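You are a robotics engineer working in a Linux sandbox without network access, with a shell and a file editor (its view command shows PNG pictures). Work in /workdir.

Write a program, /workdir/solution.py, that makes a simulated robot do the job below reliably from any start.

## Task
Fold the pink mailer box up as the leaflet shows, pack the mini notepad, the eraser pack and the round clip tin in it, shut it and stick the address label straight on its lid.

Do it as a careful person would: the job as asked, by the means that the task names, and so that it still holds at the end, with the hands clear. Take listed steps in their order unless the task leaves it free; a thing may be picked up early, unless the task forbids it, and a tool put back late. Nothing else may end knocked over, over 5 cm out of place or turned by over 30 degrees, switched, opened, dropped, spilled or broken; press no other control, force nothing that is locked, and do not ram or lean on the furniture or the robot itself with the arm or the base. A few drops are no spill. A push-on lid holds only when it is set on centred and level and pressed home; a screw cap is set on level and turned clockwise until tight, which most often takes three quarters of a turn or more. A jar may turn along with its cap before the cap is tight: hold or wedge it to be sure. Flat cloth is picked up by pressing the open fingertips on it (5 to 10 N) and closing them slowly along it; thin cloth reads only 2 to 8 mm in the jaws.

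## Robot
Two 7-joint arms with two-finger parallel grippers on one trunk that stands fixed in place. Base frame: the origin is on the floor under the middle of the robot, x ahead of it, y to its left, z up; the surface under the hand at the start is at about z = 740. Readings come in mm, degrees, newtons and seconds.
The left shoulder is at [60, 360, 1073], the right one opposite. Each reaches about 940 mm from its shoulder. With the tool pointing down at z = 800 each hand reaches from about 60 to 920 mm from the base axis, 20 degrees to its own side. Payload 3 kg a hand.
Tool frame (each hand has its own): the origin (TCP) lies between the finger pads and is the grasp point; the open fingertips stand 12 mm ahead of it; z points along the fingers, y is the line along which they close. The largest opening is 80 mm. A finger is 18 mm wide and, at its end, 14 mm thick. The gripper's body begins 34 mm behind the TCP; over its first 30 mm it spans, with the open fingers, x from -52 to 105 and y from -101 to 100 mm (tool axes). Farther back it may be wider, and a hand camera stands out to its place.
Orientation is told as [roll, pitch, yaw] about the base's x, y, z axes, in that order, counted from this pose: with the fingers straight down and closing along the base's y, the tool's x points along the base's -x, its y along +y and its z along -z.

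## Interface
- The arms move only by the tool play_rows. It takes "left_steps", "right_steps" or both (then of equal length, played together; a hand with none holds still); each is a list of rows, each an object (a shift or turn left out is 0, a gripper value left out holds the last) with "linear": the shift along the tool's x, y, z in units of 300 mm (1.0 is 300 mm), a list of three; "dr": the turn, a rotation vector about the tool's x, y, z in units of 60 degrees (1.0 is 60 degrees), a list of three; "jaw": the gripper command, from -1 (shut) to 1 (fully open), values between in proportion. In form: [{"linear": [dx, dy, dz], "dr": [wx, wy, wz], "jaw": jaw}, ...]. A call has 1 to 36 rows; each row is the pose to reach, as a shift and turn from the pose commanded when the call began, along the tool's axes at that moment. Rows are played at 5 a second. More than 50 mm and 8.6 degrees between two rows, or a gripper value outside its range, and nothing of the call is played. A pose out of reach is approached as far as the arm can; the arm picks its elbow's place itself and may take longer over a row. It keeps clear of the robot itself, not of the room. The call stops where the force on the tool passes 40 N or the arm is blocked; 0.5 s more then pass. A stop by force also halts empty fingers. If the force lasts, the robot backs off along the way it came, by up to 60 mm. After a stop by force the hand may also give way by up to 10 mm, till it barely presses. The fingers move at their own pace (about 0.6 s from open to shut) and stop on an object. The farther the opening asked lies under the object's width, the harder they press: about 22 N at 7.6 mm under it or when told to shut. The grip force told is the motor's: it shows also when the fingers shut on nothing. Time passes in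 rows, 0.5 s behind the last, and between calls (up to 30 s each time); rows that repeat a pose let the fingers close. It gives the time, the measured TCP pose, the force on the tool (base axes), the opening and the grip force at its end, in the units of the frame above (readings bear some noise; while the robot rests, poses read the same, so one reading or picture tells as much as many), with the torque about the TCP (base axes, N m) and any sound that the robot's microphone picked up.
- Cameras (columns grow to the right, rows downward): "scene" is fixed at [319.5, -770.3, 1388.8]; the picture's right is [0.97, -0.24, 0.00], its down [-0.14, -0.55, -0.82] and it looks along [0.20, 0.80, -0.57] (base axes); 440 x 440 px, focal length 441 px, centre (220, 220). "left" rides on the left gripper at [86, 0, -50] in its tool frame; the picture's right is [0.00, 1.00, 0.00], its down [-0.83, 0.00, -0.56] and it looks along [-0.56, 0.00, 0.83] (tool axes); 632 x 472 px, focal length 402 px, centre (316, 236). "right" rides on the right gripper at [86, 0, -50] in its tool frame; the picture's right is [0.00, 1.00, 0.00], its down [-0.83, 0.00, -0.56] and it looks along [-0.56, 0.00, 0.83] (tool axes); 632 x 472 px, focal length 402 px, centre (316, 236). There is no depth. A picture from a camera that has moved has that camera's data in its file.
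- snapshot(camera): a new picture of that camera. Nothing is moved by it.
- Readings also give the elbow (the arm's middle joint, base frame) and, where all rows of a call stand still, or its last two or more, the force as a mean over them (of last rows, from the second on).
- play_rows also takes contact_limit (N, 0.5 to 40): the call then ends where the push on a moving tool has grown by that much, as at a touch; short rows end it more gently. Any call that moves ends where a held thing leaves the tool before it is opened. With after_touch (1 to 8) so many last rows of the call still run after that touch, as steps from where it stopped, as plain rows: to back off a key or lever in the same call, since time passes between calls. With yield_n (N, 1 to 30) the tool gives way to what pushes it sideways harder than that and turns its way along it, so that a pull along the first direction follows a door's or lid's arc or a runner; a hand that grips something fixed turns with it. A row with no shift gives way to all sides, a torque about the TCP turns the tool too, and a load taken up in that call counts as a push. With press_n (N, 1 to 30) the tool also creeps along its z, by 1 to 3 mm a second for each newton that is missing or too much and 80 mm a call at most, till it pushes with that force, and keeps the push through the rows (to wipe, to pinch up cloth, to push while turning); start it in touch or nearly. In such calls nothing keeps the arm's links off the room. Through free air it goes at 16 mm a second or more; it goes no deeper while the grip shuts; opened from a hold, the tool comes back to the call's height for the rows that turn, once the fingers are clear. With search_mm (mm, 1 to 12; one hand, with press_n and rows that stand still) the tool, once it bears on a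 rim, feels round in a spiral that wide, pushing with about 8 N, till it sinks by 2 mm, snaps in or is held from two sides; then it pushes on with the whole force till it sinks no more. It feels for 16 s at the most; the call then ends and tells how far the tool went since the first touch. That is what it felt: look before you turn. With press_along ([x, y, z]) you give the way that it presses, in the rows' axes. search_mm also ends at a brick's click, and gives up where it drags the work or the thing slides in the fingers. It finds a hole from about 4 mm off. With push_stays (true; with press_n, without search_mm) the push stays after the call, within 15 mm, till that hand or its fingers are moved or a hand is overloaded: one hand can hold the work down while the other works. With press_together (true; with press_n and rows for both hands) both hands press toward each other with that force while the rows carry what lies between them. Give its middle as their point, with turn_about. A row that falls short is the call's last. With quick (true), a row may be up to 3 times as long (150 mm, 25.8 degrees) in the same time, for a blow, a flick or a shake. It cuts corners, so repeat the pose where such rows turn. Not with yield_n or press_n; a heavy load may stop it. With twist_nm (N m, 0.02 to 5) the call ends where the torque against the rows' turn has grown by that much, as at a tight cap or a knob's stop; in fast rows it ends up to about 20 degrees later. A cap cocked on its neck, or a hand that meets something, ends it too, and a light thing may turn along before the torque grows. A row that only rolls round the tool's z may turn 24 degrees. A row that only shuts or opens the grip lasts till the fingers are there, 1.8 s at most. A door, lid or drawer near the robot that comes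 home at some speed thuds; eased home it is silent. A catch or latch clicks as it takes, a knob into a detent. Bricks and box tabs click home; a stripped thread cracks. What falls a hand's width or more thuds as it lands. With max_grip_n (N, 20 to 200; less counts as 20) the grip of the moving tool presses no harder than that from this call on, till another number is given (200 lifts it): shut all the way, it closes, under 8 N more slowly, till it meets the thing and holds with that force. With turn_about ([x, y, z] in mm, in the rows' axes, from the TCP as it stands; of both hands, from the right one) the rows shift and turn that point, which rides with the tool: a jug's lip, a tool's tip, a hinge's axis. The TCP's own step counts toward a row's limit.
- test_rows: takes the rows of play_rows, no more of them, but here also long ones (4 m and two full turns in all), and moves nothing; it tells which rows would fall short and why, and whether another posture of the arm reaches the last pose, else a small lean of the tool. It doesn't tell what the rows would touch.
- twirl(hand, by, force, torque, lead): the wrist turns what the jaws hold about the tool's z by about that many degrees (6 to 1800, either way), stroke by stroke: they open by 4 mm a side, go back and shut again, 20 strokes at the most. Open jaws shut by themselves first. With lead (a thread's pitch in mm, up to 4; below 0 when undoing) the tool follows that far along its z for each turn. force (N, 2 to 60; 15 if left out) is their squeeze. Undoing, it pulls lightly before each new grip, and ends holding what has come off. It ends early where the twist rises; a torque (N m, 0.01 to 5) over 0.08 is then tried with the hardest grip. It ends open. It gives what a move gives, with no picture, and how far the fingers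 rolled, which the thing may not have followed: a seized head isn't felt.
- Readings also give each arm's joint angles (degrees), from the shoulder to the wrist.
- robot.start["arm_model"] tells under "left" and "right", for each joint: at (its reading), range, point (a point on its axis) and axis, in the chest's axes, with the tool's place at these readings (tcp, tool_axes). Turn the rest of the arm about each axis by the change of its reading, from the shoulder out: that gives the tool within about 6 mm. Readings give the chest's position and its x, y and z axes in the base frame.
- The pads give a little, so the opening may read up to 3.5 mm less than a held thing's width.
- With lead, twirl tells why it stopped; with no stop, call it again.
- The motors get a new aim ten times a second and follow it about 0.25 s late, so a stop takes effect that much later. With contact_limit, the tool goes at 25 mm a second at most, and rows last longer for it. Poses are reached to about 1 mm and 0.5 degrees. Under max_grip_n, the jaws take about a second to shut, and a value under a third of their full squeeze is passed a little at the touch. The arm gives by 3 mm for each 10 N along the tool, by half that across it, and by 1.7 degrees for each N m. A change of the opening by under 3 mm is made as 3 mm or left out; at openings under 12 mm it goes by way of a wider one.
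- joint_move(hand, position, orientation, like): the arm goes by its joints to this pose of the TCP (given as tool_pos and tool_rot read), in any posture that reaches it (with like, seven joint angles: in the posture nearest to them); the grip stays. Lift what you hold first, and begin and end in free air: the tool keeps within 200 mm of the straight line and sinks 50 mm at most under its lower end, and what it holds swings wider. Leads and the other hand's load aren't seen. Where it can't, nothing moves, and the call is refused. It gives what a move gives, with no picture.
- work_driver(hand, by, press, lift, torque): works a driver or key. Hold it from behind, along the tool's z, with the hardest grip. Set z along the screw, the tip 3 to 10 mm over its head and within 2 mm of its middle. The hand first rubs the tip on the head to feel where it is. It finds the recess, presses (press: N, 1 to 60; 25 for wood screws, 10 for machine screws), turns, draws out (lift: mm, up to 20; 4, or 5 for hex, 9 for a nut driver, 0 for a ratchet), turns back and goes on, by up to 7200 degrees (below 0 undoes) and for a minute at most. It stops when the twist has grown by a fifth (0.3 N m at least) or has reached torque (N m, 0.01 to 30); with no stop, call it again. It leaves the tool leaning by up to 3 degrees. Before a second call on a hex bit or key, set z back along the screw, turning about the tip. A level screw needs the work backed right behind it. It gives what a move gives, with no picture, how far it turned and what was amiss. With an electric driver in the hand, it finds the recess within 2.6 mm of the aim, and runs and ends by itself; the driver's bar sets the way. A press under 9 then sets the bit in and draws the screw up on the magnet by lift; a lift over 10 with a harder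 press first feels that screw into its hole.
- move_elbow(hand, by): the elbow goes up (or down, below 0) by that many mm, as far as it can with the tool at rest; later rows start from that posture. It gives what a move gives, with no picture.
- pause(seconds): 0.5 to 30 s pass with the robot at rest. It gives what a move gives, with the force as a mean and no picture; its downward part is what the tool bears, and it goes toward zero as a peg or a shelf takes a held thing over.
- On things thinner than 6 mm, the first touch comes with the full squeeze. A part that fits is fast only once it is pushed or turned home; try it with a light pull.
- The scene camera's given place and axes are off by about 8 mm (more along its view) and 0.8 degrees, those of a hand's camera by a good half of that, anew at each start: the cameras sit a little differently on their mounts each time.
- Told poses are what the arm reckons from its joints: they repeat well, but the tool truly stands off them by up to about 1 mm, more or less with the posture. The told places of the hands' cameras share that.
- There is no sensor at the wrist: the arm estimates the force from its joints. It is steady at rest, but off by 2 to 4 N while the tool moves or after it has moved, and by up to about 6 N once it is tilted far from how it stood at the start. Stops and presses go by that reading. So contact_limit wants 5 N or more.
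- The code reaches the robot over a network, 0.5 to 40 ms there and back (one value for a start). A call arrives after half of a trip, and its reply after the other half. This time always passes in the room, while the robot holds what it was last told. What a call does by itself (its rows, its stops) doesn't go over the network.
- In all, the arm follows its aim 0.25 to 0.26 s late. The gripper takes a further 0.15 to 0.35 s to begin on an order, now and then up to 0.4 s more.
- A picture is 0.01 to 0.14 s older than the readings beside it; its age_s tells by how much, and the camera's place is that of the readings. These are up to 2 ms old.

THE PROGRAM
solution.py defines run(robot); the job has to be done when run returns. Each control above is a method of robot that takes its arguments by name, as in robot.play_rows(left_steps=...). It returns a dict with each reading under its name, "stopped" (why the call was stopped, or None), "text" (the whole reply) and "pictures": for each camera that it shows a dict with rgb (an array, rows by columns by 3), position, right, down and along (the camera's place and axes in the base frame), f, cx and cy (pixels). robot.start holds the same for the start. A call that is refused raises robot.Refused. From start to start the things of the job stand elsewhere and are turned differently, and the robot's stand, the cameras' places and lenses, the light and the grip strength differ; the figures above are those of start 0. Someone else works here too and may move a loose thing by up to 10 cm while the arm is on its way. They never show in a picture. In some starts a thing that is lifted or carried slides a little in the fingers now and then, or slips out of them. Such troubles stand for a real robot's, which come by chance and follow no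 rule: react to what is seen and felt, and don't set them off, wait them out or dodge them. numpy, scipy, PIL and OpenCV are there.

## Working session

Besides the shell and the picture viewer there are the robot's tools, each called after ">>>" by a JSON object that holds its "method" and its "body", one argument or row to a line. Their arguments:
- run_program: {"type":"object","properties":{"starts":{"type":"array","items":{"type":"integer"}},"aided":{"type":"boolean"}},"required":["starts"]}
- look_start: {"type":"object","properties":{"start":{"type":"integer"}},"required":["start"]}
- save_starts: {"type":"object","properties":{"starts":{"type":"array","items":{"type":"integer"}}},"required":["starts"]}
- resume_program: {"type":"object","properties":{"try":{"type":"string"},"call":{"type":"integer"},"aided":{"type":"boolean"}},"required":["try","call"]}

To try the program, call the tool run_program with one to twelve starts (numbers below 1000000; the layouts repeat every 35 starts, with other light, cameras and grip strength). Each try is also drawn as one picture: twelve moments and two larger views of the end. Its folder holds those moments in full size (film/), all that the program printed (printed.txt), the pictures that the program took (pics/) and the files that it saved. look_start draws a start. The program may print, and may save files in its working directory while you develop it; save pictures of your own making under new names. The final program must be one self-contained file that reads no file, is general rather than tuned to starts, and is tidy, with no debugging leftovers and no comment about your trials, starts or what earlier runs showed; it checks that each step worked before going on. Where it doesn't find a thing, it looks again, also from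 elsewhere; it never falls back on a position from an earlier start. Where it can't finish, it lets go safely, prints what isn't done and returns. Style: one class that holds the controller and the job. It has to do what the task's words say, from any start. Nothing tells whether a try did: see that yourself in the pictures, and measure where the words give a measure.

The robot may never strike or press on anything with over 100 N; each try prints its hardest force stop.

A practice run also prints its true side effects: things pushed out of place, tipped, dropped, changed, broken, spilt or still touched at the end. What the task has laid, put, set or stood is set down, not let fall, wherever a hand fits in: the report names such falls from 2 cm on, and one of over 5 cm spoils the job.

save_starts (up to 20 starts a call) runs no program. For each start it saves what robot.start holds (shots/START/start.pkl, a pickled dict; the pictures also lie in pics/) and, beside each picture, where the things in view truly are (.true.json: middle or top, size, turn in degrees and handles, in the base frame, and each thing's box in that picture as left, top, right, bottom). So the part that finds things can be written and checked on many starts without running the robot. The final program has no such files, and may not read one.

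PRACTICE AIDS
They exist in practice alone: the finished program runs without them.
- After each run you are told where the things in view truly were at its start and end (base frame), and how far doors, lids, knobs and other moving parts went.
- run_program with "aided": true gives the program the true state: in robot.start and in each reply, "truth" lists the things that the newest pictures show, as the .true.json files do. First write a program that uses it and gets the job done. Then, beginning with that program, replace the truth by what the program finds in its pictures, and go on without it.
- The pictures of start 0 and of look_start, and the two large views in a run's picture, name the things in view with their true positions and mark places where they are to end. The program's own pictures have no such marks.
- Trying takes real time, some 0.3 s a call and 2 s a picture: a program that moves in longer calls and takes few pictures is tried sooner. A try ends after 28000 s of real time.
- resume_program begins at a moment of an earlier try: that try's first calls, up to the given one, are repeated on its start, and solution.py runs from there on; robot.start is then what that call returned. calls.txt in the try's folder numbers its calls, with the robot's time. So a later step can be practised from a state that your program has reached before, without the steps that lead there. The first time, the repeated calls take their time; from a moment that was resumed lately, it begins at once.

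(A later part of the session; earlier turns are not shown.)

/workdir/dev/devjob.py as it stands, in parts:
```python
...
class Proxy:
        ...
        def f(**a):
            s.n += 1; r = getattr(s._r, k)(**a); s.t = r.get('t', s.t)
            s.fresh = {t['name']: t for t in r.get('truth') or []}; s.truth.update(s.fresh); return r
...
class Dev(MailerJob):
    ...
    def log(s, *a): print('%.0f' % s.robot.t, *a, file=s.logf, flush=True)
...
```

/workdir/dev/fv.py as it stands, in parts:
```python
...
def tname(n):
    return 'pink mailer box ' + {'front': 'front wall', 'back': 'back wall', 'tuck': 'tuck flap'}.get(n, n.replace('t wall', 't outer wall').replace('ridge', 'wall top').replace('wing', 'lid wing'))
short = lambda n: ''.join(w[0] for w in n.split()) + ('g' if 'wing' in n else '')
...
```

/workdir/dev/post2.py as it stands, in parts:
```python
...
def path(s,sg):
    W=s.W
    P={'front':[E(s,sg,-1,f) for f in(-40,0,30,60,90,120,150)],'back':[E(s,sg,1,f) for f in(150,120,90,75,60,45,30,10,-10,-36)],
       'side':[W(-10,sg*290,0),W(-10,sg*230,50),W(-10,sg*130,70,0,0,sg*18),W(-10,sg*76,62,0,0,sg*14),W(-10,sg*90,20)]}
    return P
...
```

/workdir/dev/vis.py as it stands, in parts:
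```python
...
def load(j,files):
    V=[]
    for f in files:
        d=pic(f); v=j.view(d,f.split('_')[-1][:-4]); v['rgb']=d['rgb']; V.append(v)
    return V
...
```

>>> {"method": "run_program", "body": {
  "starts": [0,5,13,24,25],
  "aided": true
}}

```text
start 0: the program ran to its end; ended at 988 s after 472 calls; force stops 0; side effects: none; picture: runs/079_start0/film.png
truly, at the start (base frame, mm): pink mailer box middle [461.0, -8.0, 741.0], turned -100.0 degrees; mini notepad middle [459.0, 330.0, 748.0], turned -101.0 degrees; pink mailer box inside top [464.0, -9.0, 743.0], turned -100.0 degrees; eraser pack middle [623.0, 186.0, 748.0], turned -102.0 degrees; round clip tin middle [407.0, 236.0, 748.0], turned 23.0 degrees; address label middle [624.0, -355.0, 815.0], turned -104.0 degrees; pink mailer box right lid wing middle [619.0, -146.0, 741.0], turned to 0.0 degrees (shut 90.0, open 0.0); pink mailer box right back ear middle [528.0, -137.0, 741.0], turned to 0.0 degrees (shut 90.0, open 0.0); pink mailer box lid middle [638.0, -40.0, 741.0], turned to -0.0 degrees (shut 90.0, open 0.0); pink mailer box right outer wall middle [438.0, -134.0, 741.0], turned to -0.0 degrees (shut 90.0, open 0.0); pink mailer box back wall middle [550.0, -24.0, 741.0], turned to -0.0 degrees (shut 90.0, open 0.0); pink mailer box right wall top middle [431.0, -171.0, 741.0], turned to 0.0 degrees (shut 90.0, open 0.0); label feeder middle [666.0, -365.0, 777.0], turned -104.0 degrees; pink mailer box right inner wall middle [424.0, -208.0, 741.0], turned to 0.0 degrees (shut 90.0, open 0.0); pink mailer box tuck flap middle [722.0, -56.0, 741.0], turned to -0.0 degrees (shut 90.0, open 0.0); pink mailer box right front ear middle [352.0, -105.0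, 741.0], turned to -0.0 degrees (shut 90.0, open 0.0)
truly, at the end (base frame, mm): address label middle [464.0, 38.0, 811.0], turned -88.0 degrees; pink mailer box left wall top middle [456.0, 148.0, 811.0], turned to 86.9 degrees (shut 90.0, open 0.0); pink mailer box left lid wing middle [459.0, 137.0, 784.0], turned to 98.4 degrees (shut 90.0, open 0.0); pink mailer box left outer wall middle [456.0, 152.0, 776.0], turned to 89.6 degrees (shut 90.0, open 0.0); pink mailer box left inner wall middle [456.0, 145.0, 777.0], turned to 92.5 degrees (shut 90.0, open 0.0); pink mailer box right wall top middle [461.0, -32.0, 811.0], turned to 87.1 degrees (shut 90.0, open 0.0); pink mailer box lid middle [460.0, 58.0, 809.0], turned to 91.3 degrees (shut 90.0, open 0.0); pink mailer box right outer wall middle [461.0, -35.0, 776.0], turned to 89.6 degrees (shut 90.0, open 0.0); pink mailer box right lid wing middle [463.0, -18.0, 784.0], turned to 102.9 degrees (shut 90.0, open 0.0); pink mailer box right inner wall middle [461.0, -28.0, 777.0], turned to 92.3 degrees (shut 90.0, open 0.0); pink mailer box back wall middle [515.0, 60.0, 776.0], turned to 90.2 degrees (shut 90.0, open 0.0); pink mailer box right front ear middle [429.0, -33.0, 775.0], turned to 89.5 degrees (shut 90.0, open 0.0); pink mailer box tuck flap middle [405.0, 57.0, 777.0], turned to 88.3 degrees (shut 90.0, open 0.0); pink mailer box front wall middle [402.0, 57.0, 776.0], turned to 89.4 degrees (shut 90.0, open 0.0); label feeder middle [666.0, -365.0, 777.0], turned -104.0 degrees
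truly, parts that move: pink mailer box right lid wing turns from 90 (shut) to 0 (open) degrees: 0 at the start, 0 to 172 on the way, 102.9 at the end; pink mailer box right back ear turns from 90 (shut) to 0 (open) degrees: 0 at the start, -43 to 154.4 on the way, 90 at the end; pink mailer box lid turns from 90 (shut) to 0 (open) degrees: -0 at the start, -0 to 91.5 on the way, 91.3 at the end; pink mailer box right outer wall turns from 90 (shut) to 0 (open) degrees: -0 at the start, -0.1 to 90.4 on the way, 89.6 at the end; pink mailer box back wall turns from 90 (shut) to 0 (open) degrees: -0 at the start, -0 to 153.1 on the way, 90.2 at the end; pink mailer box right wall top turns from 90 (shut) to 0 (open) degrees: 0 at the start, 0 to 89.1 on the way, 87.1 at the end; pink mailer box right inner wall turns from 90 (shut) to 0 (open) degrees: 0 at the start, 0 to 139 on the way, 92.3 at the end; pink mailer box tuck flap turns from 90 (shut) to 0 (open) degrees: -0 at the start, -0 to 114.6 on the way, 88.3 at the end
19 survey [460 -8.3 -10.2] [0 344 -90 -397] [626 -355 -13.9]
  ! fold_side_wall 1210 row 5 (right hand): the held thing left the tool
end t=987 step 18

start 5: the program ran to its end; ended at 147 s after 72 calls; force stops 0; side effects: none; picture: runs/079_start5/film.png
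truly, at the start (base frame, mm): pink mailer box middle [676.0, -78.0, 741.0], turned 67.0 degrees; mini notepad middle [508.0, 203.0, 748.0], turned -170.0 degrees; pink mailer box inside top [672.0, -76.0, 743.0], turned 67.0 degrees; eraser pack middle [639.0, 189.0, 748.0], turned -141.0 degrees; round clip tin middle [583.0, 298.0, 748.0], turned 24.0 degrees; address label middle [580.0, -450.0, 815.0], turned -72.0 degrees; pink mailer box right lid wing middle [552.0, 92.0, 741.0], turned to 0.0 degrees (shut 90.0, open 0.0); pink mailer box right back ear middle [638.0, 63.0, 741.0], turned to 0.0 degrees (shut 90.0, open 0.0); pink mailer box left back ear middle [548.0, -149.0, 741.0], turned to 0.0 degrees (shut 90.0, open 0.0); pink mailer box left inner wall middle [596.0, -265.0, 741.0], turned to 0.0 degrees (shut 90.0, open 0.0); pink mailer box left wall top middle [611.0, -231.0, 741.0], turned to 0.0 degrees (shut 90.0, open 0.0); pink mailer box left lid wing middle [468.0, -106.0, 741.0], turned to 0.0 degrees (shut 90.0, open 0.0); pink mailer box right inner wall middle [755.0, 109.0, 741.0], turned to 0.0 degrees (shut 90.0, open 0.0); pink mailer box left outer wall middle [626.0, -196.0, 741.0], turned to -0.0 degrees (shut 90.0, open 0.0); pink mailer box right wall top middle [741.0, 75.0, 741.0], turned to 0.0 degrees (shut 90.0, open 0.0); pink mailer box right outer wall middle [726.0, 40.0, 741.0], turned to -0.0 degrees (shut 90.0, open 0.0)
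truly, at the end (base frame, mm): pink mailer box middle [676.0, -78.0, 741.0], turned 67.0 degrees; mini notepad middle [508.0, 203.0, 748.0], turned -170.0 degrees; pink mailer box inside top [672.0, -76.0, 743.0], turned 67.0 degrees; eraser pack middle [639.0, 189.0, 748.0], turned -141.0 degrees; round clip tin middle [583.0, 298.0, 748.0], turned 24.0 degrees; address label middle [580.0, -450.0, 815.0], turned -72.0 degrees; pink mailer box left wall top middle [611.0, -231.0, 741.0], turned to 0.0 degrees (shut 90.0, open 0.0); pink mailer box left inner wall middle [596.0, -265.0, 741.0], turned to 0.0 degrees (shut 90.0, open 0.0); pink mailer box right lid wing middle [552.0, 92.0, 741.0], turned to 0.0 degrees (shut 90.0, open 0.0); pink mailer box left outer wall middle [626.0, -196.0, 741.0], turned to -0.0 degrees (shut 90.0, open 0.0); pink mailer box right back ear middle [638.0, 63.0, 741.0], turned to 0.0 degrees (shut 90.0, open 0.0); pink mailer box left back ear middle [548.0, -149.0, 741.0], turned to 0.0 degrees (shut 90.0, open 0.0); pink mailer box left front ear middle [713.0, -219.0, 741.0], turned to -0.0 degrees (shut 90.0, open 0.0); label feeder middle [621.0, -437.0, 777.0], turned -72.0 degrees; pink mailer box right wall top middle [741.0, 75.0, 741.0], turned to 0.0 degrees (shut 90.0, open 0.0); pink mailer box right outer wall middle [726.0, 40.0, 741.0], turned to -0.0 degrees (shut 90.0, open 0.0)
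truly, parts that move: pink mailer box right lid wing turns from 90 (shut) to 0 (open) degrees: 0 at the start, 0 to 0 on the way, 0 at the end; pink mailer box right back ear turns from 90 (shut) to 0 (open) degrees: 0 at the start, 0 to 0 on the way, 0 at the end; pink mailer box left back ear turns from 90 (shut) to 0 (open) degrees: 0 at the start, 0 to 0 on the way, 0 at the end; pink mailer box left inner wall turns from 90 (shut) to 0 (open) degrees: 0 at the start, 0 to 0 on the way, 0 at the end; pink mailer box left wall top turns from 90 (shut) to 0 (open) degrees: 0 at the start, 0 to 0 on the way, 0 at the end; pink mailer box left lid wing turns from 90 (shut) to 0 (open) degrees: 0 at the start, 0 to 0 on the way, 0 at the end; pink mailer box right inner wall turns from 90 (shut) to 0 (open) degrees: 0 at the start, 0 to 0 on the way, 0 at the end; pink mailer box left outer wall turns from 90 (shut) to 0 (open) degrees: -0 at the start, -0 to -0 on the way, -0 at the end
43 survey [675 -77 157] [0 392 -90 -352] [580 -449 18.4]
  ! slide_blank 846 left hand out of reach, approached as far as the arm can: row 1 (row 1: the arm is stretched; short by 26.0 mm and 0.0 degrees)
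raise the front wall: a pose is out of reach
  ! back_off 1434 left hand out of reach, approached as far as the arm can: row 2 (row 2: the arm is stretched; short by 34.0 mm and 0.0 degrees)
  ! slide_blank 846 left hand out of reach, approached as far as the arm can: row 1 (row 1: the arm is stretched; short by 26.0 mm and 0.0 degrees)
raise the front wall: a pose is out of reach
  ! back_off 1434 left hand out of reach, approached as far as the arm can: row 2 (row 2: the arm is stretched; short by 34.0 mm and 0.0 degrees)
  ! slide_blank 846 left hand out of reach, approached as far as the arm can: row 2 (row 2: the arm is stretched; short by 26.0 mm and 0.0 degrees)
raise the front wall: a pose is out of reach
  ! back_off 1434 left hand out of reach, approached as far as the arm can: row 3 (row 3: the arm is stretched; short by 33.0 mm and 0.0 degrees)
  step 1 raise the front wall tries 0
Not done: raise the front wall
end t=147 step 1

start 13: the program ran to its end; ended at 743 s after 348 calls; force stops 2, the hardest at 40 N; side effects: none; picture: runs/079_start13/film.png
truly, at the start (base frame, mm): pink mailer box middle [487.0, -73.0, 741.0], turned -109.0 degrees; mini notepad middle [689.0, 95.0, 748.0], turned -141.0 degrees; pink mailer box inside top [491.0, -74.0, 743.0], turned -109.0 degrees; eraser pack middle [711.0, 227.0, 748.0], turned 167.0 degrees; round clip tin middle [424.0, 213.0, 748.0], turned -21.0 degrees; address label middle [444.0, -475.0, 815.0], turned -110.0 degrees; pink mailer box left inner wall middle [552.0, 120.0, 741.0], turned to 0.0 degrees (shut 90.0, open 0.0); pink mailer box left wall top middle [540.0, 84.0, 741.0], turned to 0.0 degrees (shut 90.0, open 0.0); pink mailer box right inner wall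 middle [421.0, -265.0, 741.0], turned to 0.0 degrees (shut 90.0, open 0.0); pink mailer box right back ear middle [535.0, -211.0, 741.0], turned to 0.0 degrees (shut 90.0, open 0.0); pink mailer box right wall top middle [433.0, -230.0, 741.0], turned to 0.0 degrees (shut 90.0, open 0.0); pink mailer box right outer wall middle [446.0, -194.0, 741.0], turned to -0.0 degrees (shut 90.0, open 0.0); pink mailer box left outer wall middle [528.0, 48.0, 741.0], turned to -0.0 degrees (shut 90.0, open 0.0); label feeder middle [485.0, -490.0, 777.0], turned -110.0 degrees; pink mailer box right lid wing middle [623.0, -233.0, 741.0], turned to 0.0 degrees (shut 90.0, open 0.0); pink mailer box left front ear middle [439.0, 65.0, 741.0], turned to -0.0 degrees (shut 90.0, open 0.0)
truly, at the end (base frame, mm): pink mailer box middle [556.0, -17.0, 741.0], turned -86.0 degrees; mini notepad middle [809.0, 251.0, 748.0], turned -141.0 degrees; pink mailer box inside top [560.0, -17.0, 743.0], turned -86.0 degrees; eraser pack middle [711.0, 227.0, 748.0], turned 167.0 degrees; round clip tin middle [424.0, 213.0, 748.0], turned -21.0 degrees; address label middle [444.0, -475.0, 815.0], turned -110.0 degrees; pink mailer box right lid wing middle [615.0, -121.0, 865.0], turned to 0.2 degrees (shut 90.0, open 0.0); pink mailer box tuck flap middle [604.0, -14.0, 951.0], turned to 0.8 degrees (shut 90.0, open 0.0); pink mailer box left lid wing middle [603.0, 93.0, 865.0], turned to -1.2 degrees (shut 90.0, open 0.0); pink mailer box left inner wall middle [549.0, 88.0, 821.0], turned to 31.6 degrees (shut 90.0, open 0.0); pink mailer box right wall top middle [561.0, -107.0, 811.0], turned to 89.0 degrees (shut 90.0, open 0.0); pink mailer box left wall top middle [547.0,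 117.0, 799.0], turned to 62.0 degrees (shut 90.0, open 0.0); pink mailer box lid middle [609.0, -14.0, 865.0], turned to 2.9 degrees (shut 90.0, open 0.0); pink mailer box right outer wall middle [561.0, -111.0, 776.0], turned to 89.6 degrees (shut 90.0, open 0.0); pink mailer box right inner wall middle [561.0, -104.0, 777.0], turned to 90.4 degrees (shut 90.0, open 0.0); pink mailer box right back ear middle [592.0, -105.0, 775.0], turned to 89.5 degrees (shut 90.0, open 0.0)
truly, parts that move: pink mailer box left inner wall turns from 90 (shut) to 0 (open) degrees: 0 at the start, -10.1 to 140 on the way, 31.6 at the end; pink mailer box left wall top turns from 90 (shut) to 0 (open) degrees: 0 at the start, -0.5 to 112.1 on the way, 62 at the end; pink mailer box right inner wall turns from 90 (shut) to 0 (open) degrees: 0 at the start, -0.1 to 139.9 on the way, 90.4 at the end; pink mailer box right back ear turns from 90 (shut) to 0 (open) degrees: 0 at the start, -43.4 to 152.6 on the way, 89.5 at the end; pink mailer box right wall top turns from 90 (shut) to 0 (open) degrees: 0 at the start, -0.1 to 90.1 on the way, 89 at the end; pink mailer box right outer wall turns from 90 (shut) to 0 (open) degrees: -0 at the start, -0.1 to 90.4 on the way, 89.6 at the end; pink mailer box left outer wall turns from 90 (shut) to 0 (open) degrees: -0 at the start, -0.2 to 90.4 on the way, 51.5 at the end; pink mailer box right lid wing turns from 90 (shut) to 0 (open) degrees: 0 at the start, 0 to 0.4 on the way, 0.2 at the end
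19 survey [486 -72 -19.0] [0 344 -90 -301] [443 -474 -20]
  ! fold_side_wall 1210 row 5 (left hand): the held thing left the tool
  ! press_ridge_home 1235 row 6 (left hand): the held thing left the tool
  ! fold_side_wall 1209 row 2 (left hand): the force on the tool passed its limit at 40 N (the readings are from after the stop)
fold the left wall: stopped in row 2 (left hand): the force on the tool passed its limit at 40 N (the readings are from after the stop); the commanded pose is now the measured one
  ! fold_side_wall 1209 row 4 (left hand): the force on the tool passed its limit at 40 N (the readings are from after the stop)
fold the left wall: stopped in row 4 (left hand): the force on the tool passed its limit at 40 N (the readings are from after the stop); the commanded pose is now the measured one
  step 11 fold the left wall tries 3
Not done: fold the left wall
end t=743 step 11

start 24: the program ran to its end; ended at 281 s after 163 calls; force stops 0; side effects: none; picture: runs/079_start24/film.png
truly, at the start (base frame, mm): pink mailer box middle [543.0, -48.0, 741.0], turned 40.0 degrees; mini notepad middle [353.0, 287.0, 748.0], turned -81.0 degrees; pink mailer box inside top [540.0, -45.0, 743.0], turned 40.0 degrees; eraser pack middle [637.0, 267.0, 748.0], turned -80.0 degrees; round clip tin middle [475.0, 289.0, 748.0], turned -154.0 degrees; address label middle [389.0, -393.0, 815.0], turned -50.0 degrees; pink mailer box left front ear middle [513.0, -191.0, 741.0], turned to -0.0 degrees (shut 90.0, open 0.0); pink mailer box left outer wall middle [445.0, -131.0, 741.0], turned to -0.0 degrees (shut 90.0, open 0.0); pink mailer box left wall top middle [417.0, -156.0, 741.0], turned to 0.0 degrees (shut 90.0, open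 0.0); pink mailer box front wall middle [602.0, -117.0, 741.0], turned to 0.0 degrees (shut 90.0, open 0.0); pink mailer box left inner wall middle [388.0, -180.0, 741.0], turned to 0.0 degrees (shut 90.0, open 0.0); pink mailer box left back ear middle [397.0, -55.0, 741.0], turned to 0.0 degrees (shut 90.0, open 0.0); label feeder middle [422.0, -365.0, 777.0], turned -50.0 degrees; pink mailer box back wall middle [484.0, 21.0, 741.0], turned to -0.0 degrees (shut 90.0, open 0.0); pink mailer box right lid wing middle [508.0, 159.0, 741.0], turned to 0.0 degrees (shut 90.0, open 0.0); pink mailer box tuck flap middle [371.0, 155.0, 741.0], turned to -0.0 degrees (shut 90.0, open 0.0)
truly, at the end (base frame, mm): pink mailer box middle [379.0, -30.0, 742.0], turned -82.0 degrees; mini notepad middle [353.0, 287.0, 748.0], turned -81.0 degrees; pink mailer box inside top [383.0, -29.0, 743.0], turned -82.0 degrees; eraser pack middle [637.0, 267.0, 748.0], turned -80.0 degrees; round clip tin middle [475.0, 289.0, 748.0], turned -154.0 degrees; address label middle [389.0, -393.0, 815.0], turned -50.0 degrees; pink mailer box right inner wall middle [407.0, -231.0, 742.0], turned to -0.0 degrees (shut 90.0, open 0.0); label feeder middle [422.0, -365.0, 777.0], turned -50.0 degrees; pink mailer box right wall top middle [402.0, -194.0, 742.0], turned to 0.2 degrees (shut 90.0, open 0.0); pink mailer box left wall top middle [357.0, 134.0, 742.0], turned to 0.1 degrees (shut 90.0, open 0.0); pink mailer box left inner wall middle [352.0, 171.0, 742.0], turned to -0.0 degrees (shut 90.0, open 0.0); pink mailer box left outer wall middle [362.0, 97.0, 742.0], turned to -0.0 degrees (shut 90.0, open 0.0); pink mailer box right outer wall middle [397.0, -157.0, 742.0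], turned to 0.0 degrees (shut 90.0, open 0.0); pink mailer box left back ear middle [452.0, 96.0, 742.0], turned to 0.2 degrees (shut 90.0, open 0.0); pink mailer box right back ear middle [484.0, -132.0, 742.0], turned to 0.0 degrees (shut 90.0, open 0.0); pink mailer box left front ear middle [275.0, 72.0, 742.0], turned to 0.0 degrees (shut 90.0, open 0.0)
truly, parts that move: pink mailer box left front ear turns from 90 (shut) to 0 (open) degrees: -0 at the start, -0 to -0 on the way, 0 at the end; pink mailer box left outer wall turns from 90 (shut) to 0 (open) degrees: -0 at the start, -0 to -0 on the way, -0 at the end; pink mailer box left wall top turns from 90 (shut) to 0 (open) degrees: 0 at the start, 0 to 0.1 on the way, 0.1 at the end; pink mailer box front wall turns from 90 (shut) to 0 (open) degrees: 0 at the start, 0 to 0 on the way, 0 at the end; pink mailer box left inner wall turns from 90 (shut) to 0 (open) degrees: 0 at the start, 0 to 0 on the way, -0 at the end; pink mailer box left back ear turns from 90 (shut) to 0 (open) degrees: 0 at the start, 0 to 0.2 on the way, 0.2 at the end; pink mailer box back wall turns from 90 (shut) to 0 (open) degrees: -0 at the start, -0 to -0 on the way, -0 at the end; pink mailer box right lid wing turns from 90 (shut) to 0 (open) degrees: 0 at the start, 0 to 0 on the way, 0 at the end
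19 survey [542 -48 130] [0 293 -90 -403] [389 -392 40]
  ! fold_front_wall 995 left hand out of reach, approached as far as the arm can: row 3 (row 3: the arm would meet the robot's body; short by 10.0 mm and 0.0 degrees)
raise the front wall: a pose is out of reach
  ! fold_front_wall 995 left hand out of reach, approached as far as the arm can: row 3 (row 3: the arm would meet the robot's body; short by 10.0 mm and 0.0 degrees)
raise the front wall: a pose is out of reach
  ! fold_front_wall 995 left hand out of reach, approached as far as the arm can: row 3 (row 3: the arm would meet the robot's body; short by 10.0 mm and 0.0 degrees)
raise the front wall: a pose is out of reach
  step 1 raise the front wall tries 3
Not done: raise the front wall
end t=281 step 1

start 25: the program ran to its end; ended at 1278 s after 593 calls; force stops 1, the hardest at 43 N; side effects: none; picture: runs/079_start25/film.png
truly, at the start (base frame, mm): pink mailer box middle [585.0, -23.0, 741.0], turned -62.0 degrees; mini notepad middle [358.0, 103.0, 748.0], turned -159.0 degrees; pink mailer box inside top [588.0, -21.0, 743.0], turned -62.0 degrees; eraser pack middle [609.0, 233.0, 748.0], turned -92.0 degrees; round clip tin middle [496.0, 294.0, 748.0], turned 164.0 degrees; address label middle [868.0, -317.0, 815.0], turned -74.0 degrees; pink mailer box left inner wall middle [489.0, 156.0, 741.0], turned to 0.0 degrees (shut 90.0, open 0.0); pink mailer box left wall top middle [506.0, 124.0, 741.0], turned to 0.0 degrees (shut 90.0, open 0.0); pink mailer box left back ear middle [609.0, 121.0, 741.0], turned to 0.0 degrees (shut 90.0, open 0.0); pink mailer box left outer wall middle [524.0, 90.0, 741.0], turned to -0.0 degrees (shut 90.0, open 0.0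); pink mailer box right front ear middle [560.0, -166.0, 741.0], turned to -0.0 degrees (shut 90.0, open 0.0); pink mailer box left lid wing middle [693.0, 157.0, 741.0], turned to 0.0 degrees (shut 90.0, open 0.0); pink mailer box front wall middle [505.0, -65.0, 741.0], turned to 0.0 degrees (shut 90.0, open 0.0); pink mailer box left front ear middle [451.0, 37.0, 741.0], turned to -0.0 degrees (shut 90.0, open 0.0); pink mailer box right outer wall middle [645.0, -135.0, 741.0], turned to -0.0 degrees (shut 90.0, open 0.0); pink mailer box right wall top middle [663.0, -169.0, 741.0], turned to 0.0 degrees (shut 90.0, open 0.0)
truly, at the end (base frame, mm): address label middle [478.0, -76.0, 810.0], turned -74.0 degrees; pink mailer box left wall top middle [449.0, 29.0, 811.0], turned to 90.2 degrees (shut 90.0, open 0.0); pink mailer box right wall top middle [499.0, -145.0, 811.0], turned to 87.2 degrees (shut 90.0, open 0.0); pink mailer box left lid wing middle [454.0, 19.0, 783.0], turned to 97.0 degrees (shut 90.0, open 0.0); pink mailer box left outer wall middle [448.0, 32.0, 776.0], turned to 89.6 degrees (shut 90.0, open 0.0); pink mailer box left inner wall middle [450.0, 25.0, 777.0], turned to 89.2 degrees (shut 90.0, open 0.0); pink mailer box right outer wall middle [500.0, -148.0, 776.0], turned to 89.6 degrees (shut 90.0, open 0.0); pink mailer box right lid wing middle [496.0, -131.0, 783.0], turned to 102.9 degrees (shut 90.0, open 0.0); pink mailer box right inner wall middle [498.0, -141.0, 777.0], turned to 92.2 degrees (shut 90.0, open 0.0); pink mailer box lid middle [474.0, -58.0, 808.0], turned to 91.5 degrees (shut 90.0, open 0.0); pink mailer box back wall middle [528.0, -43.0, 776.0], turned to 90.9 degrees (shut 90.0, open 0.0);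 pink mailer box tuck flap middle [422.0, -73.0, 775.0], turned to 88.1 degrees (shut 90.0, open 0.0); pink mailer box front wall middle [419.0, -73.0, 776.0], turned to 89.3 degrees (shut 90.0, open 0.0); label feeder middle [910.0, -305.0, 777.0], turned -74.0 degrees
truly, parts that move: pink mailer box left inner wall turns from 90 (shut) to 0 (open) degrees: 0 at the start, -11.6 to 140.9 on the way, 89.2 at the end; pink mailer box left wall top turns from 90 (shut) to 0 (open) degrees: 0 at the start, -0.6 to 112.9 on the way, 90.2 at the end; pink mailer box left back ear turns from 90 (shut) to 0 (open) degrees: 0 at the start, -46.7 to 153.6 on the way, 89.5 at the end; pink mailer box left outer wall turns from 90 (shut) to 0 (open) degrees: -0 at the start, -0.1 to 90.5 on the way, 89.6 at the end; pink mailer box right front ear turns from 90 (shut) to 0 (open) degrees: -0 at the start, -42.8 to 158.3 on the way, 89.5 at the end; pink mailer box left lid wing turns from 90 (shut) to 0 (open) degrees: 0 at the start, -0.7 to 172 on the way, 97 at the end; pink mailer box front wall turns from 90 (shut) to 0 (open) degrees: 0 at the start, 0 to 153.1 on the way, 89.3 at the end; pink mailer box left front ear turns from 90 (shut) to 0 (open) degrees: -0 at the start, -45.8 to 147.6 on the way, 89.5 at the end
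19 survey [585 -22 28] [44 245 -46 95] [867 -317 14.6]
  ! fold_side_wall 1211 row 5 (right hand): the held thing left the tool
  ! press_ridge_home 1235 row 5 (left hand): the held thing left the tool
  ! press_ridge_home 1235 row 6 (left hand): the held thing left the tool
  ! fold_side_wall 1209 row 5 (left hand): the force on the tool passed its limit at 43 N (the readings are from after the stop)
fold the left wall: stopped in row 5 (left hand): the force on the tool passed its limit at 43 N (the readings are from after the stop); the commanded pose is now the measured one
  step 11 fold the left wall tries 3
  ! fold_lid_flaps 1282 row 4 (right hand): the held thing left the tool
  step 17 shut the lid tries 2
end t=1278 step 18
```

```bash
cd /workdir; cat dev/l.sh; f(){ sed -n "/== step $2 /,/== end $2 /p" runs/$1/log.txt | sed -E 's/ (f|b|l|t|[lr][fb]e|[lr]wg|'$4')=[-0-9]+//g; s/ s-?[0-9]+ j-?[0-9]+//g; s/ -?0 -?0 -?0\]/]/; s/ (not|era|tin)\[[^]]*\]//g' | cut -d' ' -f3- | sed -n "$3" | cut -c1-170; }; f 079_start13 11 '8,48p' 'r(w|r|iw)'
```

```text
#!/bin/bash
# l.sh run_start from_pattern nlines [width] [skip]
grep -A "$3" -m1 -e "$2" /workdir/runs/$1/log.txt | tail -n +${5:-1} | sed -E 's/right hand|left hand//; s/out of reach, approached as far as the arm can//; s/ -?0\.0\b/ 0/g; s/-0\b/0/g; s/([0-9])\.0\b/\1/g; s/fold_//' | cut -c1-${4:-150}
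straighten_walls:1164 l[-81 200 120 -0 -0 15.2] F[0 -2.0 -1.0] w0 box[548 2.0 1.0]
lift_flap:1175 l[-10.7 293 61 0 0 -0.8] F[-0 -1.0 1.0] w62 box[548 2.0 1.0]
touch_table:1019 l[-10.5 290 7.4 0 -0 -0.8] F[1.0 -0 2.0] w62 box[548 2.0 1.0]
touch_table:1020 l[-11.0 291 0.7 0 -0 -0.7] F[1.0 -0 2.0] w62 box[548 2.0 1.0] row 9 (left hand): the force on the tool changed by as much as was asked
press_edge:1027 l[-9.4 290 2.0 0 0.3 -1.1] F[0 0 1.0] w62 box[548 2.0 1.0]
press_edge:1028 l[-10.0 288 1.8 0 0.3 -1.1] F[1.0 1.0 -0] w62 box[548 2.0 1.0] row 6 (left hand): the force on the tool changed by as much as was asked
press_edge:1031 l[-9.8 287 2.3 0 -0 -1.0] F[-1.0 7.0 -0] w61 box[548 2.0 1.0]
lift_flap:1189 l[-10.2 267 49] F[-0 8.0 6.0] w61 lr=14 liw=30 box[548 2.0 1.0]
lift_flap:1189 l[-10.3 233 54] F[1.0 0 2.0] w62 lr=11 liw=68 box[548 2.0 1.0]
fold_side_wall:1201 l[-10.4 93 71 -0.3 0 17.8] F[-2.0 1.0 0] w62 lw=85 lr=10 liw=82 box[549 2.0 0]
fold_side_wall:1204 l[-10.5 76 62 -0.3 0 14.1] F[-0 -1.0 2.0] w48 lw=90 lr=10 liw=94 box[549 2.0 0]
let_go:322 r[-30 211 116 1.6 0 -0] F[-0 1.0 0] w80 lw=90 lr=9 liw=96 box[549 1.0 0]
fold_side_wall:1209 l[-10.1 73 31] F[-1.0 -2.0 5.0] w44 lw=89 lr=9 liw=131 box[549 -1.0 1.0]
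fold_side_wall:1210 l[-10.3 80 31] F[-0 -3.0 1.0] w29 lw=90 lr=12 liw=140 box[552 -1.0 2.0]
fold_side_wall:1210 l[-10.3 80 31] F[-0 -3.0 1.0] w29 lw=90 lr=12 liw=140 box[552 -1.0 2.0] row 5 (left hand): the held thing left the tool
fold_side_wall:1211 l[-10.3 87 31] F[0 -2.0 1.0] w19 lw=90 lr=32 liw=132 box[552 1.0 2.0]
fold_side_wall:1212 l[-10.8 90 32 0 -0 -0.3] F[0 -2.0 1.0] w8 lw=90 lr=57 liw=122 box[552 -1.0 2.0]
press_ridge_home:1230 l[-10.5 90 32] F[0 -1.0 0] w9 lw=90 lr=59 liw=121 box[552 -1.0 2.0]
press_ridge_home:1232 l[-9.8 89 29] F[-4.0 0 16.0] w9 lw=90 lr=61 liw=119 box[552 -1.0 2.0]
press_ridge_home:1232 l[-9.5 90 28 -0 -0.4 -0] F[-5.0 0 25] w9 lw=90 lr=64 liw=116 box[552 -1.0 2.0]
press_ridge_home:1232 l[-9.6 90 27 0 -0.5 -0.3] F[-5.0 2.0 28] w9 lw=90 lr=74 liw=107 box[552 -1.0 2.0]
press_ridge_home:1235 l[-10.8 90 31] F[0 -1.0 -1.0] w9 lw=90 lr=74 liw=106 box[551 -2.0 2.0]t1
press_ridge_home:1230 l[-10.7 90 31] F[0 -0 -1.0] w12 lw=90 lr=59 liw=117 box[550 0 2.0]
press_ridge_home:1232 l[-9.8 90 27 0 -0.4 -0.3] F[-6.0 0 16.0] w12 lw=90 lr=70 liw=107 box[551 0 2.0]
press_ridge_home:1232 l[-9.6 90 27 0 -0.5 -0] F[-6.0 0 24] w12 lw=90 lr=70 liw=107 box[551 0 2.0]
press_ridge_home:1232 l[-9.6 90 27 0 -0.5 -0.3] F[-6.0 0 29] w12 lw=90 lr=70 liw=106 box[551 0 2.0]
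press_ridge_home:1235 l[-9.5 90 32] F[-0 -1.0 0] w12 lw=90 lr=63 liw=113 box[551 0 2.0]t1
press_ridge_home:1235 l[-9.5 90 32] F[-0 -1.0 0] w12 lw=90 lr=63 liw=113 box[551 0 2.0]t1 row 6 (left hand): the held thing left the tool
press_ridge_home:1230 l[-9.7 90 31] F[0 -1.0 0] w9 lw=90 lr=64 liw=116 box[551 -1.0 2.0]
press_ridge_home:1232 l[-9.2 90 28 0 -0.3 0] F[-2.0 -1.0 17.0] w9 lw=90 lr=64 liw=116 box[551 -1.0 2.0]
press_ridge_home:1232 l[-9.0 90 28 0 -0.5 -0] F[-4.0 1.0 25] w9 lw=90 lr=66 liw=114 box[552 -1.0 2.0]
press_ridge_home:1232 l[-8.9 90 27 0 -0.5 -0] F[-5.0 2.0 30] w9 lw=90 lr=72 liw=108 box[552 -1.0 2.0]
press_ridge_home:1235 l[-10.0 90 30] F[0 -1.0 0] w9 lw=90 lr=73 liw=108 box[550 -1.0 2.0]t1
press_ridge_home:1230 l[-10.4 90 31] F[-0 -1.0 0] w9 lw=90 lr=72 liw=108 box[550 -2.0 2.0]t1
press_ridge_home:1232 l[-9.3 90 27 0 -0.4 -0] F[-6.0 0 16.0] w9 lw=90 lr=72 liw=108 box[551 -2.0 2.0]
press_ridge_home:1232 l[-9.2 90 27 0 -0.4 -0] F[-7.0 -0 25] w9 lw=90 lr=72 liw=108 box[551 -2.0 2.0]
press_ridge_home:1232 l[-9.1 90 27 0 -0.4 -0] F[-10.0 0 31] w9 lw=90 lr=72 liw=108 box[552 -2.0 2.0]
press_ridge_home:1235 l[-10.5 90 31] F[-1.0 -1.0 1.0] w9 lw=90 lr=72 liw=108 box[550 -2.0 2.0]
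press_ridge_home:1230 l[-10.5 89 31] F[-1.0 -1.0 1.0] w12 lw=90 lr=64 liw=111 box[550 0 2.0]t1
press_ridge_home:1232 l[-9.1 89 28 0 -0.6 -0] F[-5.0 1.0 18.0] w12 lw=90 lr=69 liw=109 box[551 -1.0 2.0]
press_ridge_home:1232 l[-9.0 89 28 0 -0.7 0] F[-6.0 0 25] w12 lw=90 lr=69 liw=108 box[551 -1.0 2.0]
```

```bash
cd /workdir && cat > dev/f.sh <<'EOF'
#!/bin/bash
# f.sh run step sedrange dropregex [width]
sed -n "/== step $2 /,/== end $2 /p" /workdir/runs/$1/log.txt | sed -E 's/ ('"$4"')=[-0-9]+//g; s/ s-?[0-9]+ j-?[0-9]+//g; s/-0\b([^.])/0\1/g; s/([0-9])\.0\b/\1/g; s/ 0 0 0\]/]/; s/ (not|era|tin)\[[^]]*\]//g; s/\((left|right) hand\): the//; s/force on the tool changed by as much as was asked/touch/' | cut -d' ' -f3- | sed -n "$3" | cut -c1-${5:-170}
EOF
chmod +x dev/f.sh; D='f|b|l|t|[lr][fb]e|[lr]wg'; for a in "079_start0 8 l" "079_start0 11 r" "079_start13 8 l" "079_start25 8 l" "079_start25 11 r"; do set -- $a; echo $a; dev/f.sh $1 $2 p "$D|$3(w|r|iw)" | grep -B3 -m1 "click" | sed -E 's/^[a-z_]+://; s/box\[.*\]//' | cut -c1-110; done; dev/f.sh 079_start13 11 '1,7p' 'r(w|r|iw)' | tail -2; grep "== end 10" runs/079*/log.txt | cut -c1-150
```

```text
079_start0 8 l
1230 r[-10.4 90 31 -0.3 0 0] F[-1 2 0] w10 rw=90 rr=53 riw=123 
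1232 r[-9.5 90 29 -0.3 -0.5 0] F[-7 0 17] w9 rw=90 rr=58 riw=120 
1232 r[-9.1 91 29 0 -0.6 -0.3] F[-7 -2 26] w9 rw=90 rr=64 riw=115 t1
1232 r[-8.5 91 27 0 -0.6 -0.3] F[-7 -2 27] w9 rw=90 rr=81 riw=99  heard: click, click
079_start0 11 r
1212 l[-8.8 90 31 0 -0.4 0] F[-1 2 -2] w13 lw=90 lr=45 liw=128 
1230 l[-8.8 90 31 0 -0.4 0] F[-1 1 -2] w10 lw=90 lr=53 liw=124 
1232 l[-8.6 91 28 0 -0.5 0] F[-4 4 17] w9 lw=90 lr=60 liw=120 
1232 l[-8.2 91 27 0 -0.6 -0.3] F[-8 5 24] w10 lw=90 lr=80 liw=100 t1 heard: click, click
079_start13 8 l
1232 r[-8.4 90 28 0 -0.5 -0.3] F[-10 -3 29] w9 rw=90 rr=68 riw=112 
1235 r[-9.7 90 30 0 0 -0.3] F[0 0 1] w9 rw=90 rr=69 riw=111 t1
1230 r[-9.7 90 30 0 0 -0.3] F[0 0 1] w12 rw=90 rr=57 riw=118 
1232 r[-8.2 89 27 -0.3 -0.4 0] F[-1 0 14] w12 rw=90 rr=81 riw=99 t1 heard: click, click
079_start25 8 l
1230 r[-9.4 90 31] F[0 0 -1] w9 rw=90 rr=59 riw=120 
1232 r[-8.6 90 29] F[-2 -3 15] w9 rw=90 rr=61 riw=119 
1232 r[-8.2 90 28 0 -0.5 0] F[-5 -4 23] w9 rw=90 rr=68 riw=112 
1232 r[-8.1 91 27 0 -0.6 0] F[-7 -6 28] w10 rw=90 rr=81 riw=99 t1 heard: click, click
079_start25 11 r
1211 l[-10 87 31 0.3 0.3 0.3] F[1 -3 2] w19 lw=89 lr=84 liw=82 
1212 l[-10.1 90 32 0.3 0.3 0] F[1 -2 4] w9 lw=90 lr=68 liw=112 
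1230 l[-10.1 90 32 0.3 0.3 0] F[2 -2 4] w9 lw=90 lr=68 liw=112 
1232 l[-9.8 89 27 0.3 0 0] F[-2 -3 16] w10 lw=90 lr=82 liw=98  heard: click, click
straighten_walls:1161 l[-100 69 50 0 0 15.1] F[-1 0 1] w0 f=89 lbe=89 lfe=85 rbe=90 rfe=90 box[548 2 1]
straighten_walls:1163 l[-67 69 50 0 0 15.1] F[-4 0 0] w0 f=91 lbe=89 lfe=85 rbe=90 rfe=90 box[548 2 0]
runs/079_start0/log.txt:567 == end 10 f=90 b=89 l=6 rbe=90 rfe=90 rw=90 rr=89 riw=91 box[543 29 -3.0]
runs/079_start13/log.txt:552 == end 10 f=89 b=89 l=2 rbe=90 rfe=90 rw=90 rr=90 riw=90 box[547 2.0 1.0]
runs/079_start25/log.txt:671 == end 10 f=90 b=89 lfe=84 rbe=90 rw=90 rr=89 riw=91 box[572 -73 3.0]
```

```bash
cd /workdir && D='f|b|l|t|[lr][fb]e|[lr]wg'; dev/f.sh 079_start25 11 '18,200p' "$D|r(w|r|iw)" | grep -v "^press_ridge_home:123[05]" | sed -E 's/^[a-z_]+://; s/box\[.*\]//; s/the held thing left the tool/left/' | cut -c1-100 | awk 'NR<5 || NR>15' | head -44; python - <<'EOF'
import sys; sys.path.insert(0,'dev')
from fv import *
for run in('079_start13','079_start25'):
  for i,r in enumerate(pickle.load(open(f'runs/{run}/fits.pkl','rb'))):
    if r['k']==11: print(run,i,{short(n):r['truth'][tname(n)]['now'] for n in r['folds'] if tname(n) in r['truth'] and 'left' in n or n in('front','back') and tname(n) in r['truth']})
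EOF
```

```text
1204 l[-10.6 74 63 0 0 14.5] F[1 0 4] w49 lw=90 lr=10 liw=93 
322 r[-24 211 117 0.3 0 0.3] F[1 0 1] w80 lw=90 lr=10 liw=94 
1209 l[-9.9 73 32 0 0 -0.3] F[-1 -1 4] w44 lw=89 lr=9 liw=132 
1210 l[-9.9 81 31 0 0 -0.4] F[1 -2 3] w31 lw=90 lr=9 liw=141 
1232 l[-9.3 89 28 0 -0.6 0] F[-5 2 29] w9 lw=90 lr=74 liw=106 
1232 l[-9.4 90 28 0 -0.5 0] F[-2 1 16] w12 lw=90 lr=70 liw=106 
1232 l[-9.3 90 28 0 -0.6 0] F[-4 3 26] w13 lw=90 lr=70 liw=106 
1232 l[-9.2 90 28 0 -0.7 0] F[-7 3 31] w13 lw=90 lr=70 liw=105 
1218 l[-9.7 90 31] F[1 0 0] w24 lw=89 lr=57 liw=104 
1219 l[-10 84 31] F[1 0 0] w40 lw=88 lr=52 liw=96 
1220 l[-21 200 170] F[-1 -1 1] w40 lw=50 lr=42 liw=75 
1409 l[-24 199 275 -60 -4.8 8.6] F[1 -1 0] w80 r[-24 172 275 -60 -5 9] F[1 -1 0] w80 lw=50 lr=42 liw
0.91 [573 -51 3.5] lw=53 lr=45 liw=69 | true lw=50 lr=42 liw=75 
347 l[-24 185 275 -60 -5 9] F[1 -2 0] w80 lw=50 lr=42 liw=75 
373 l[-25 185 274 -60 -5 9] F[0 -1 -1] w80 lw=50 lr=42 liw=75 
1123 r[-12.1 119 129] F[0 -2 0] w80 
1124 r[-12.6 118 36] F[0 -1 0] w80 
1124 r[-12.2 118 27] F[1 -1 0] w80 
1124 r[-11.6 116 25 0 -0.6 1.1] F[-5 -3 25] w80 
1200 l[-11.1 184 140 0 0 18.2] F[1 -2 2] w62 lr=42 liw=75 
1201 l[-8.9 98 74 0.4 0 17.4] F[-3 6 11] w63 lw=53 lr=61 liw=57 
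1204 l[-8 84 72 0.6 0 12.3] F[-10 13 29] w49 lw=67 lr=113 liw=-11 
322 r[-21 215 116] F[0 -1 0] w80 lw=67 lr=113 liw=-12 
1209 l[-5.1 80 72 0.4 -0.3 7.2] F[1 1 5] w44 lw=62 lr=84 liw=27  row 5  force on the tool passed its
1433 l[-4.9 79 71 0.4 -0.3 7.3] F[1 0 4] w64 lw=60 lr=78 liw=35 
1434 l[-5.2 80 274 0.4 -0.3 7.3] F[1 -2 1] w65 liw=29 
1433 r[-21 215 116] F[2 -3 0] w80 liw=29 
1434 r[-22 216 275] F[1 -1 -1] w80 lw=52 lr=64 liw=29 
1409 l[-25 184 275 -60 -4.9 9.1] F[1 0 0] w79 r[-25 185 275 -60 -4.8 8.9] F[0 -2 0] w80 lw=52 lr=64 
0.84 [576 -60 2.9] | true lw=52 lr=64 liw=29 
1123 r[-11.3 118 130 0.3 0 0] F[0 -2 0] w80 
1124 r[-11.1 117 38 0 0 0.3] F[0 -1 1] w80 
1124 r[-11.5 118 27] F[0 -1 1] w80 
1124 r[-10.5 116 25 0 -0.7 1.6] F[-6 -5 26] w80 
1200 l[-10 184 139 0 0 17.9] F[2 -2 1] w62 lr=64 liw=29 
1201 l[-9.8 94 71 0 0 18.1] F[1 0 2] w62 lw=63 lr=70 liw=35 
1204 l[-10.6 77 62 0 0 14.2] F[2 -1 2] w48 lw=82 lr=71 liw=37 
322 r[-20 214 117] F[0 0 -1] w80 lw=76 lr=73 liw=39 
1209 l[-10.2 74 31 0.3 0 0.3] F[2 -2 1] w44 lw=88 lr=79 liw=64 
1210 l[-9.8 81 31 0.3 0 0.3] F[2 -1 1] w30 lw=89 lr=85 liw=70 
1211 l[-10 87 31 0.3 0.3 0.3] F[1 -3 2] w19 lw=89 lr=84 liw=82 
1212 l[-10.1 90 32 0.3 0.3 0] F[1 -2 4] w9 lw=90 lr=68 liw=112 
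1232 l[-9.8 89 27 0.3 0 0] F[-2 -3 16] w10 lw=90 lr=82 liw=98  heard: click, click
1232 l[-9.4 89 26 0.3 -0.5 0] F[-5 -2 23] w10 lw=90 lr=88 liw=93 
079_start13 13 {'lbe': 88.6, 'lfe': 87.0, 'lw': 50.4, 'lr': 39.9, 'liw': 77.1, 'lwg': -1.3}
079_start13 14 {'lr': 62.1, 'liw': 31.6, 'lwg': -1.2}
079_start13 15 {'lr': 62.0, 'liw': 31.6, 'lwg': -1.2}
079_start25 16 {'lfe': 86.9, 'lw': 50.4, 'lr': 41.5, 'liw': 75.2, 'lwg': -0.6}
079_start25 17 {'lw': 51.5, 'lr': 63.8, 'liw': 29.2, 'lwg': -0.6}
079_start25 18 {'lfe': 89.5, 'lw': 89.6, 'lr': 90.4, 'liw': 89.9, 'lwg': -0.6}
```

```bash
cd /workdir && dev/f.sh 079_start25 17 '5,40p' 'f|[lr][fb]e|[lr](w|r|iw)' 150 | sed -E 's/^[a-z_]+://; s/ lab\[[^]]*\]//' | head -24; dev/f.sh 079_start0 18 '5,40p' 'f|b|t|[lr][fb]e|[lr](w|r|iw|wg)' 150 | sed -E 's/^[a-z_]+://'; grep "== end 18" runs/079*/log.txt | grep -o "lab.*"
```

```text
1264 r[-6.3 89 91 90 0 75] F[0 0 -2] w60 b=90 t=65 lwg=97 rwg=104 box[580 -51 3]
1265 r[-6.4 89 91 90 0 75] F[0 0 -2] w60 b=90 t=65 lwg=97 rwg=104 box[580 -51 3]
1265 r[-6.3 89 82 90 0 75] F[2 -1 -1] w60 b=90 t=65 lwg=97 rwg=104 box[580 -51 3]
1265 r[-5.8 88 81 90 0 75] F[-3 0 16] w60 b=90 t=65 lwg=97 rwg=104 box[580 -51 3]
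1300 l[36 9.6 225 -90 0 0] F[1 -1 2] w60 b=90 t=65 lwg=97 rwg=104 box[580 -51 3]
1301 l[27 10.3 160 -90 -0.3 0] F[0 0 5] w40 b=90 l=8 t=113 lwg=97 rwg=103 box[580 -51 3]
1302 l[-3.5 8.5 85 -90 -1.2 0] F[-2 2 15] w80 l=58 t=113 lwg=97 rwg=103 box[580 -51 3]
1303 l[-48 10.5 82 -90 -0.7 0.5] F[10 2 9] w80 l=73 t=102 lwg=97 rwg=106 box[554 -48 17]
1304 l[-48 10.6 80 -89 -1.3 0.6] F[4 6 19] w80 l=76 t=101 lwg=97 rwg=114 box[554 -48 17]
1305 l[-52 9.8 140 -90 0 0] F[0 0 2] w80 l=76 t=101 lwg=97 rwg=115 box[554 -48 18]
322 r[0 202 132 91 0.5 75] F[-1 0 -2] w60 b=91 l=75 t=101 lwg=97 rwg=103 box[554 -49 17]
1307 r[0 260 250 0 0 10.1] F[2 0 -1] w60 b=91 l=75 t=101 lwg=97 rwg=103 box[554 -49 17]
1409 l[-25 185 275 -60 -4.9 9.1] F[0 0 2] w80 r[-25 186 275 -60 -5.1 8.8] F[0 -1 -1] w80 l=75 lwg=97 rwg=103 box[554 -49 17] lab[222 -348 75 -
0.85 [554 -46 17] l=76 t=93 | true b=91 l=75 t=101 lwg=97 rwg=103 box[554 -49 17] | err [-0.4 3.5 0]
1298 r[-5.8 219 140 90 0.3 75] F[0 0 -1] w60 l=75 t=101 lwg=97 rwg=103 box[554 -49 17]
1264 r[-5.5 88 92 90 -0.3 75] F[0 -1 -3] w60 b=91 l=75 t=101 lwg=97 rwg=103 box[554 -49 17]
1265 r[-5.5 88 92 90 -0.3 75] F[0 -1 -2] w60 b=91 l=75 t=101 lwg=97 rwg=103 box[554 -49 17]
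1265 r[-5.7 88 82 90 0 75] F[0 0 0] w60 b=91 l=77 t=100 lwg=97 rwg=103 box[554 -48 17]
1265 r[-5.3 87 81 90 0 76] F[-1 0 15] w60 b=91 l=77 t=100 lwg=97 rwg=103 box[554 -48 17]
1300 l[36 10 225 -90 0 0] F[1 0 0] w60 b=91 l=77 t=100 lwg=97 rwg=103 box[554 -48 17]
1301 l[26 10 159 -90 0 0] F[0 -1 2] w39 b=91 l=77 t=100 rwg=103 box[554 -48 17]
1302 l[-4.3 9.4 79 -90 0 0.4] F[1 -1 3] w80 l=86 t=94 lwg=97 rwg=103 box[554 -48 17]
1303 l[-52 9.6 78 -90 0 0.4] F[0 0 2] w80 l=86 t=94 lwg=97 rwg=103 box[554 -48 17]
1304 l[-52 9.7 73 -90 0 0.4] F[1 0 4] w80 l=89 t=91 lwg=97 rwg=103 box[554 -48 17]
1325 r[-9.5 389 78 -47 -13.8 -56] F[1 1 0] w23 l=89 lab[15 -401 75 -26 0]
1326 r[-8.1 389 88 -46 -14.3 -56] F[0 2 13] w1 l=89 lab[21 -403 84 -26 0]
1327 r[8.3 399 123 -47 -13.8 -56] F[1 1 -1] w0 l=89 lab[31 -409 102 -26 42]
1328 r[13 401 175 -47 -13.8 -56] F[0 2 -2] w0 l=89 lab[34 -410 151 -26 49]
1329 r[-14.6 19.2 185 -73 -37 -43] F[2 2 -1] w0 l=89 lab[9.2 -19.3 160 1 49]
1330 r[-12.6 21 135 -73 -37 -44] F[1 2 -1] w0 l=89 lab[10.9 -21 111 0 49]
1331 r[-26 20 87 -73 -37 -44] F[1 2 1] w0 l=89 lab[5.8 -21 82 1 0]
1332 r[-21 19.5 84 -89 -2.2 -40] F[2 2 10] w0 l=91 lab[6.8 -21 83 0 2]
1336 r[-21 19 82 -89 -2.2 -40] F[-2 -1 8] w0 l=92 lab[6.8 -21 83 0 2]
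1338 r[-19.9 19.3 75 -89 -2.2 -40] F[-3 1 9] w55 l=92 lab[0.7 -21 71 0 2]
1339 r[-61 19.5 75 -89 -2.2 -40] F[3 1 8] w56 l=91 lab[-41 -22 71 -1 2]
1340 r[-62 20 147 -89 -2 -39] F[0 0 1] w56 l=91 lab[-45 -22 71 -1 2]
1346 r[-0.7 19.8 85] F[-2 2 -1] w0 l=91 lab[-45 -22 71 -1 2]
1347 r[-0.6 19.8 72] F[-2 1 1] w0 l=91 lab[-44 -22 71 -1 2]
1348 r[0.5 19.6 72] F[-4 -2 11] w0 l=92 lab[-43 -21 71 -1 2]
1350 r[32 -0.4 23 -0.3 0.6 0.6] F[-5 1 12] w0 l=92 lab[-43 14.2 81 -10 12]
1352 r[32 0 146] F[1 2 0] w0 l=91 lab[-60 16.8 71 -10 2]
1409 l[-24 186 274 -60 -4.7 8.8] F[0 0 -2] w79 r[-25 185 275 -60 -4.9 9.3] F[0 2 -1] w80 l=91 lab[-60 16.8 71 -10 2]
0.91 [459 57 2] | true l=91 lab[-60 16.8 71 -10 2] | err [-67 23 -10]
end 18 l=91 lab[-60 16.8 71 -10 2]
lab[-60 16.8 71 -10.0 2.0]
lab[-1.1 -18.4 70 0 2.0]
```

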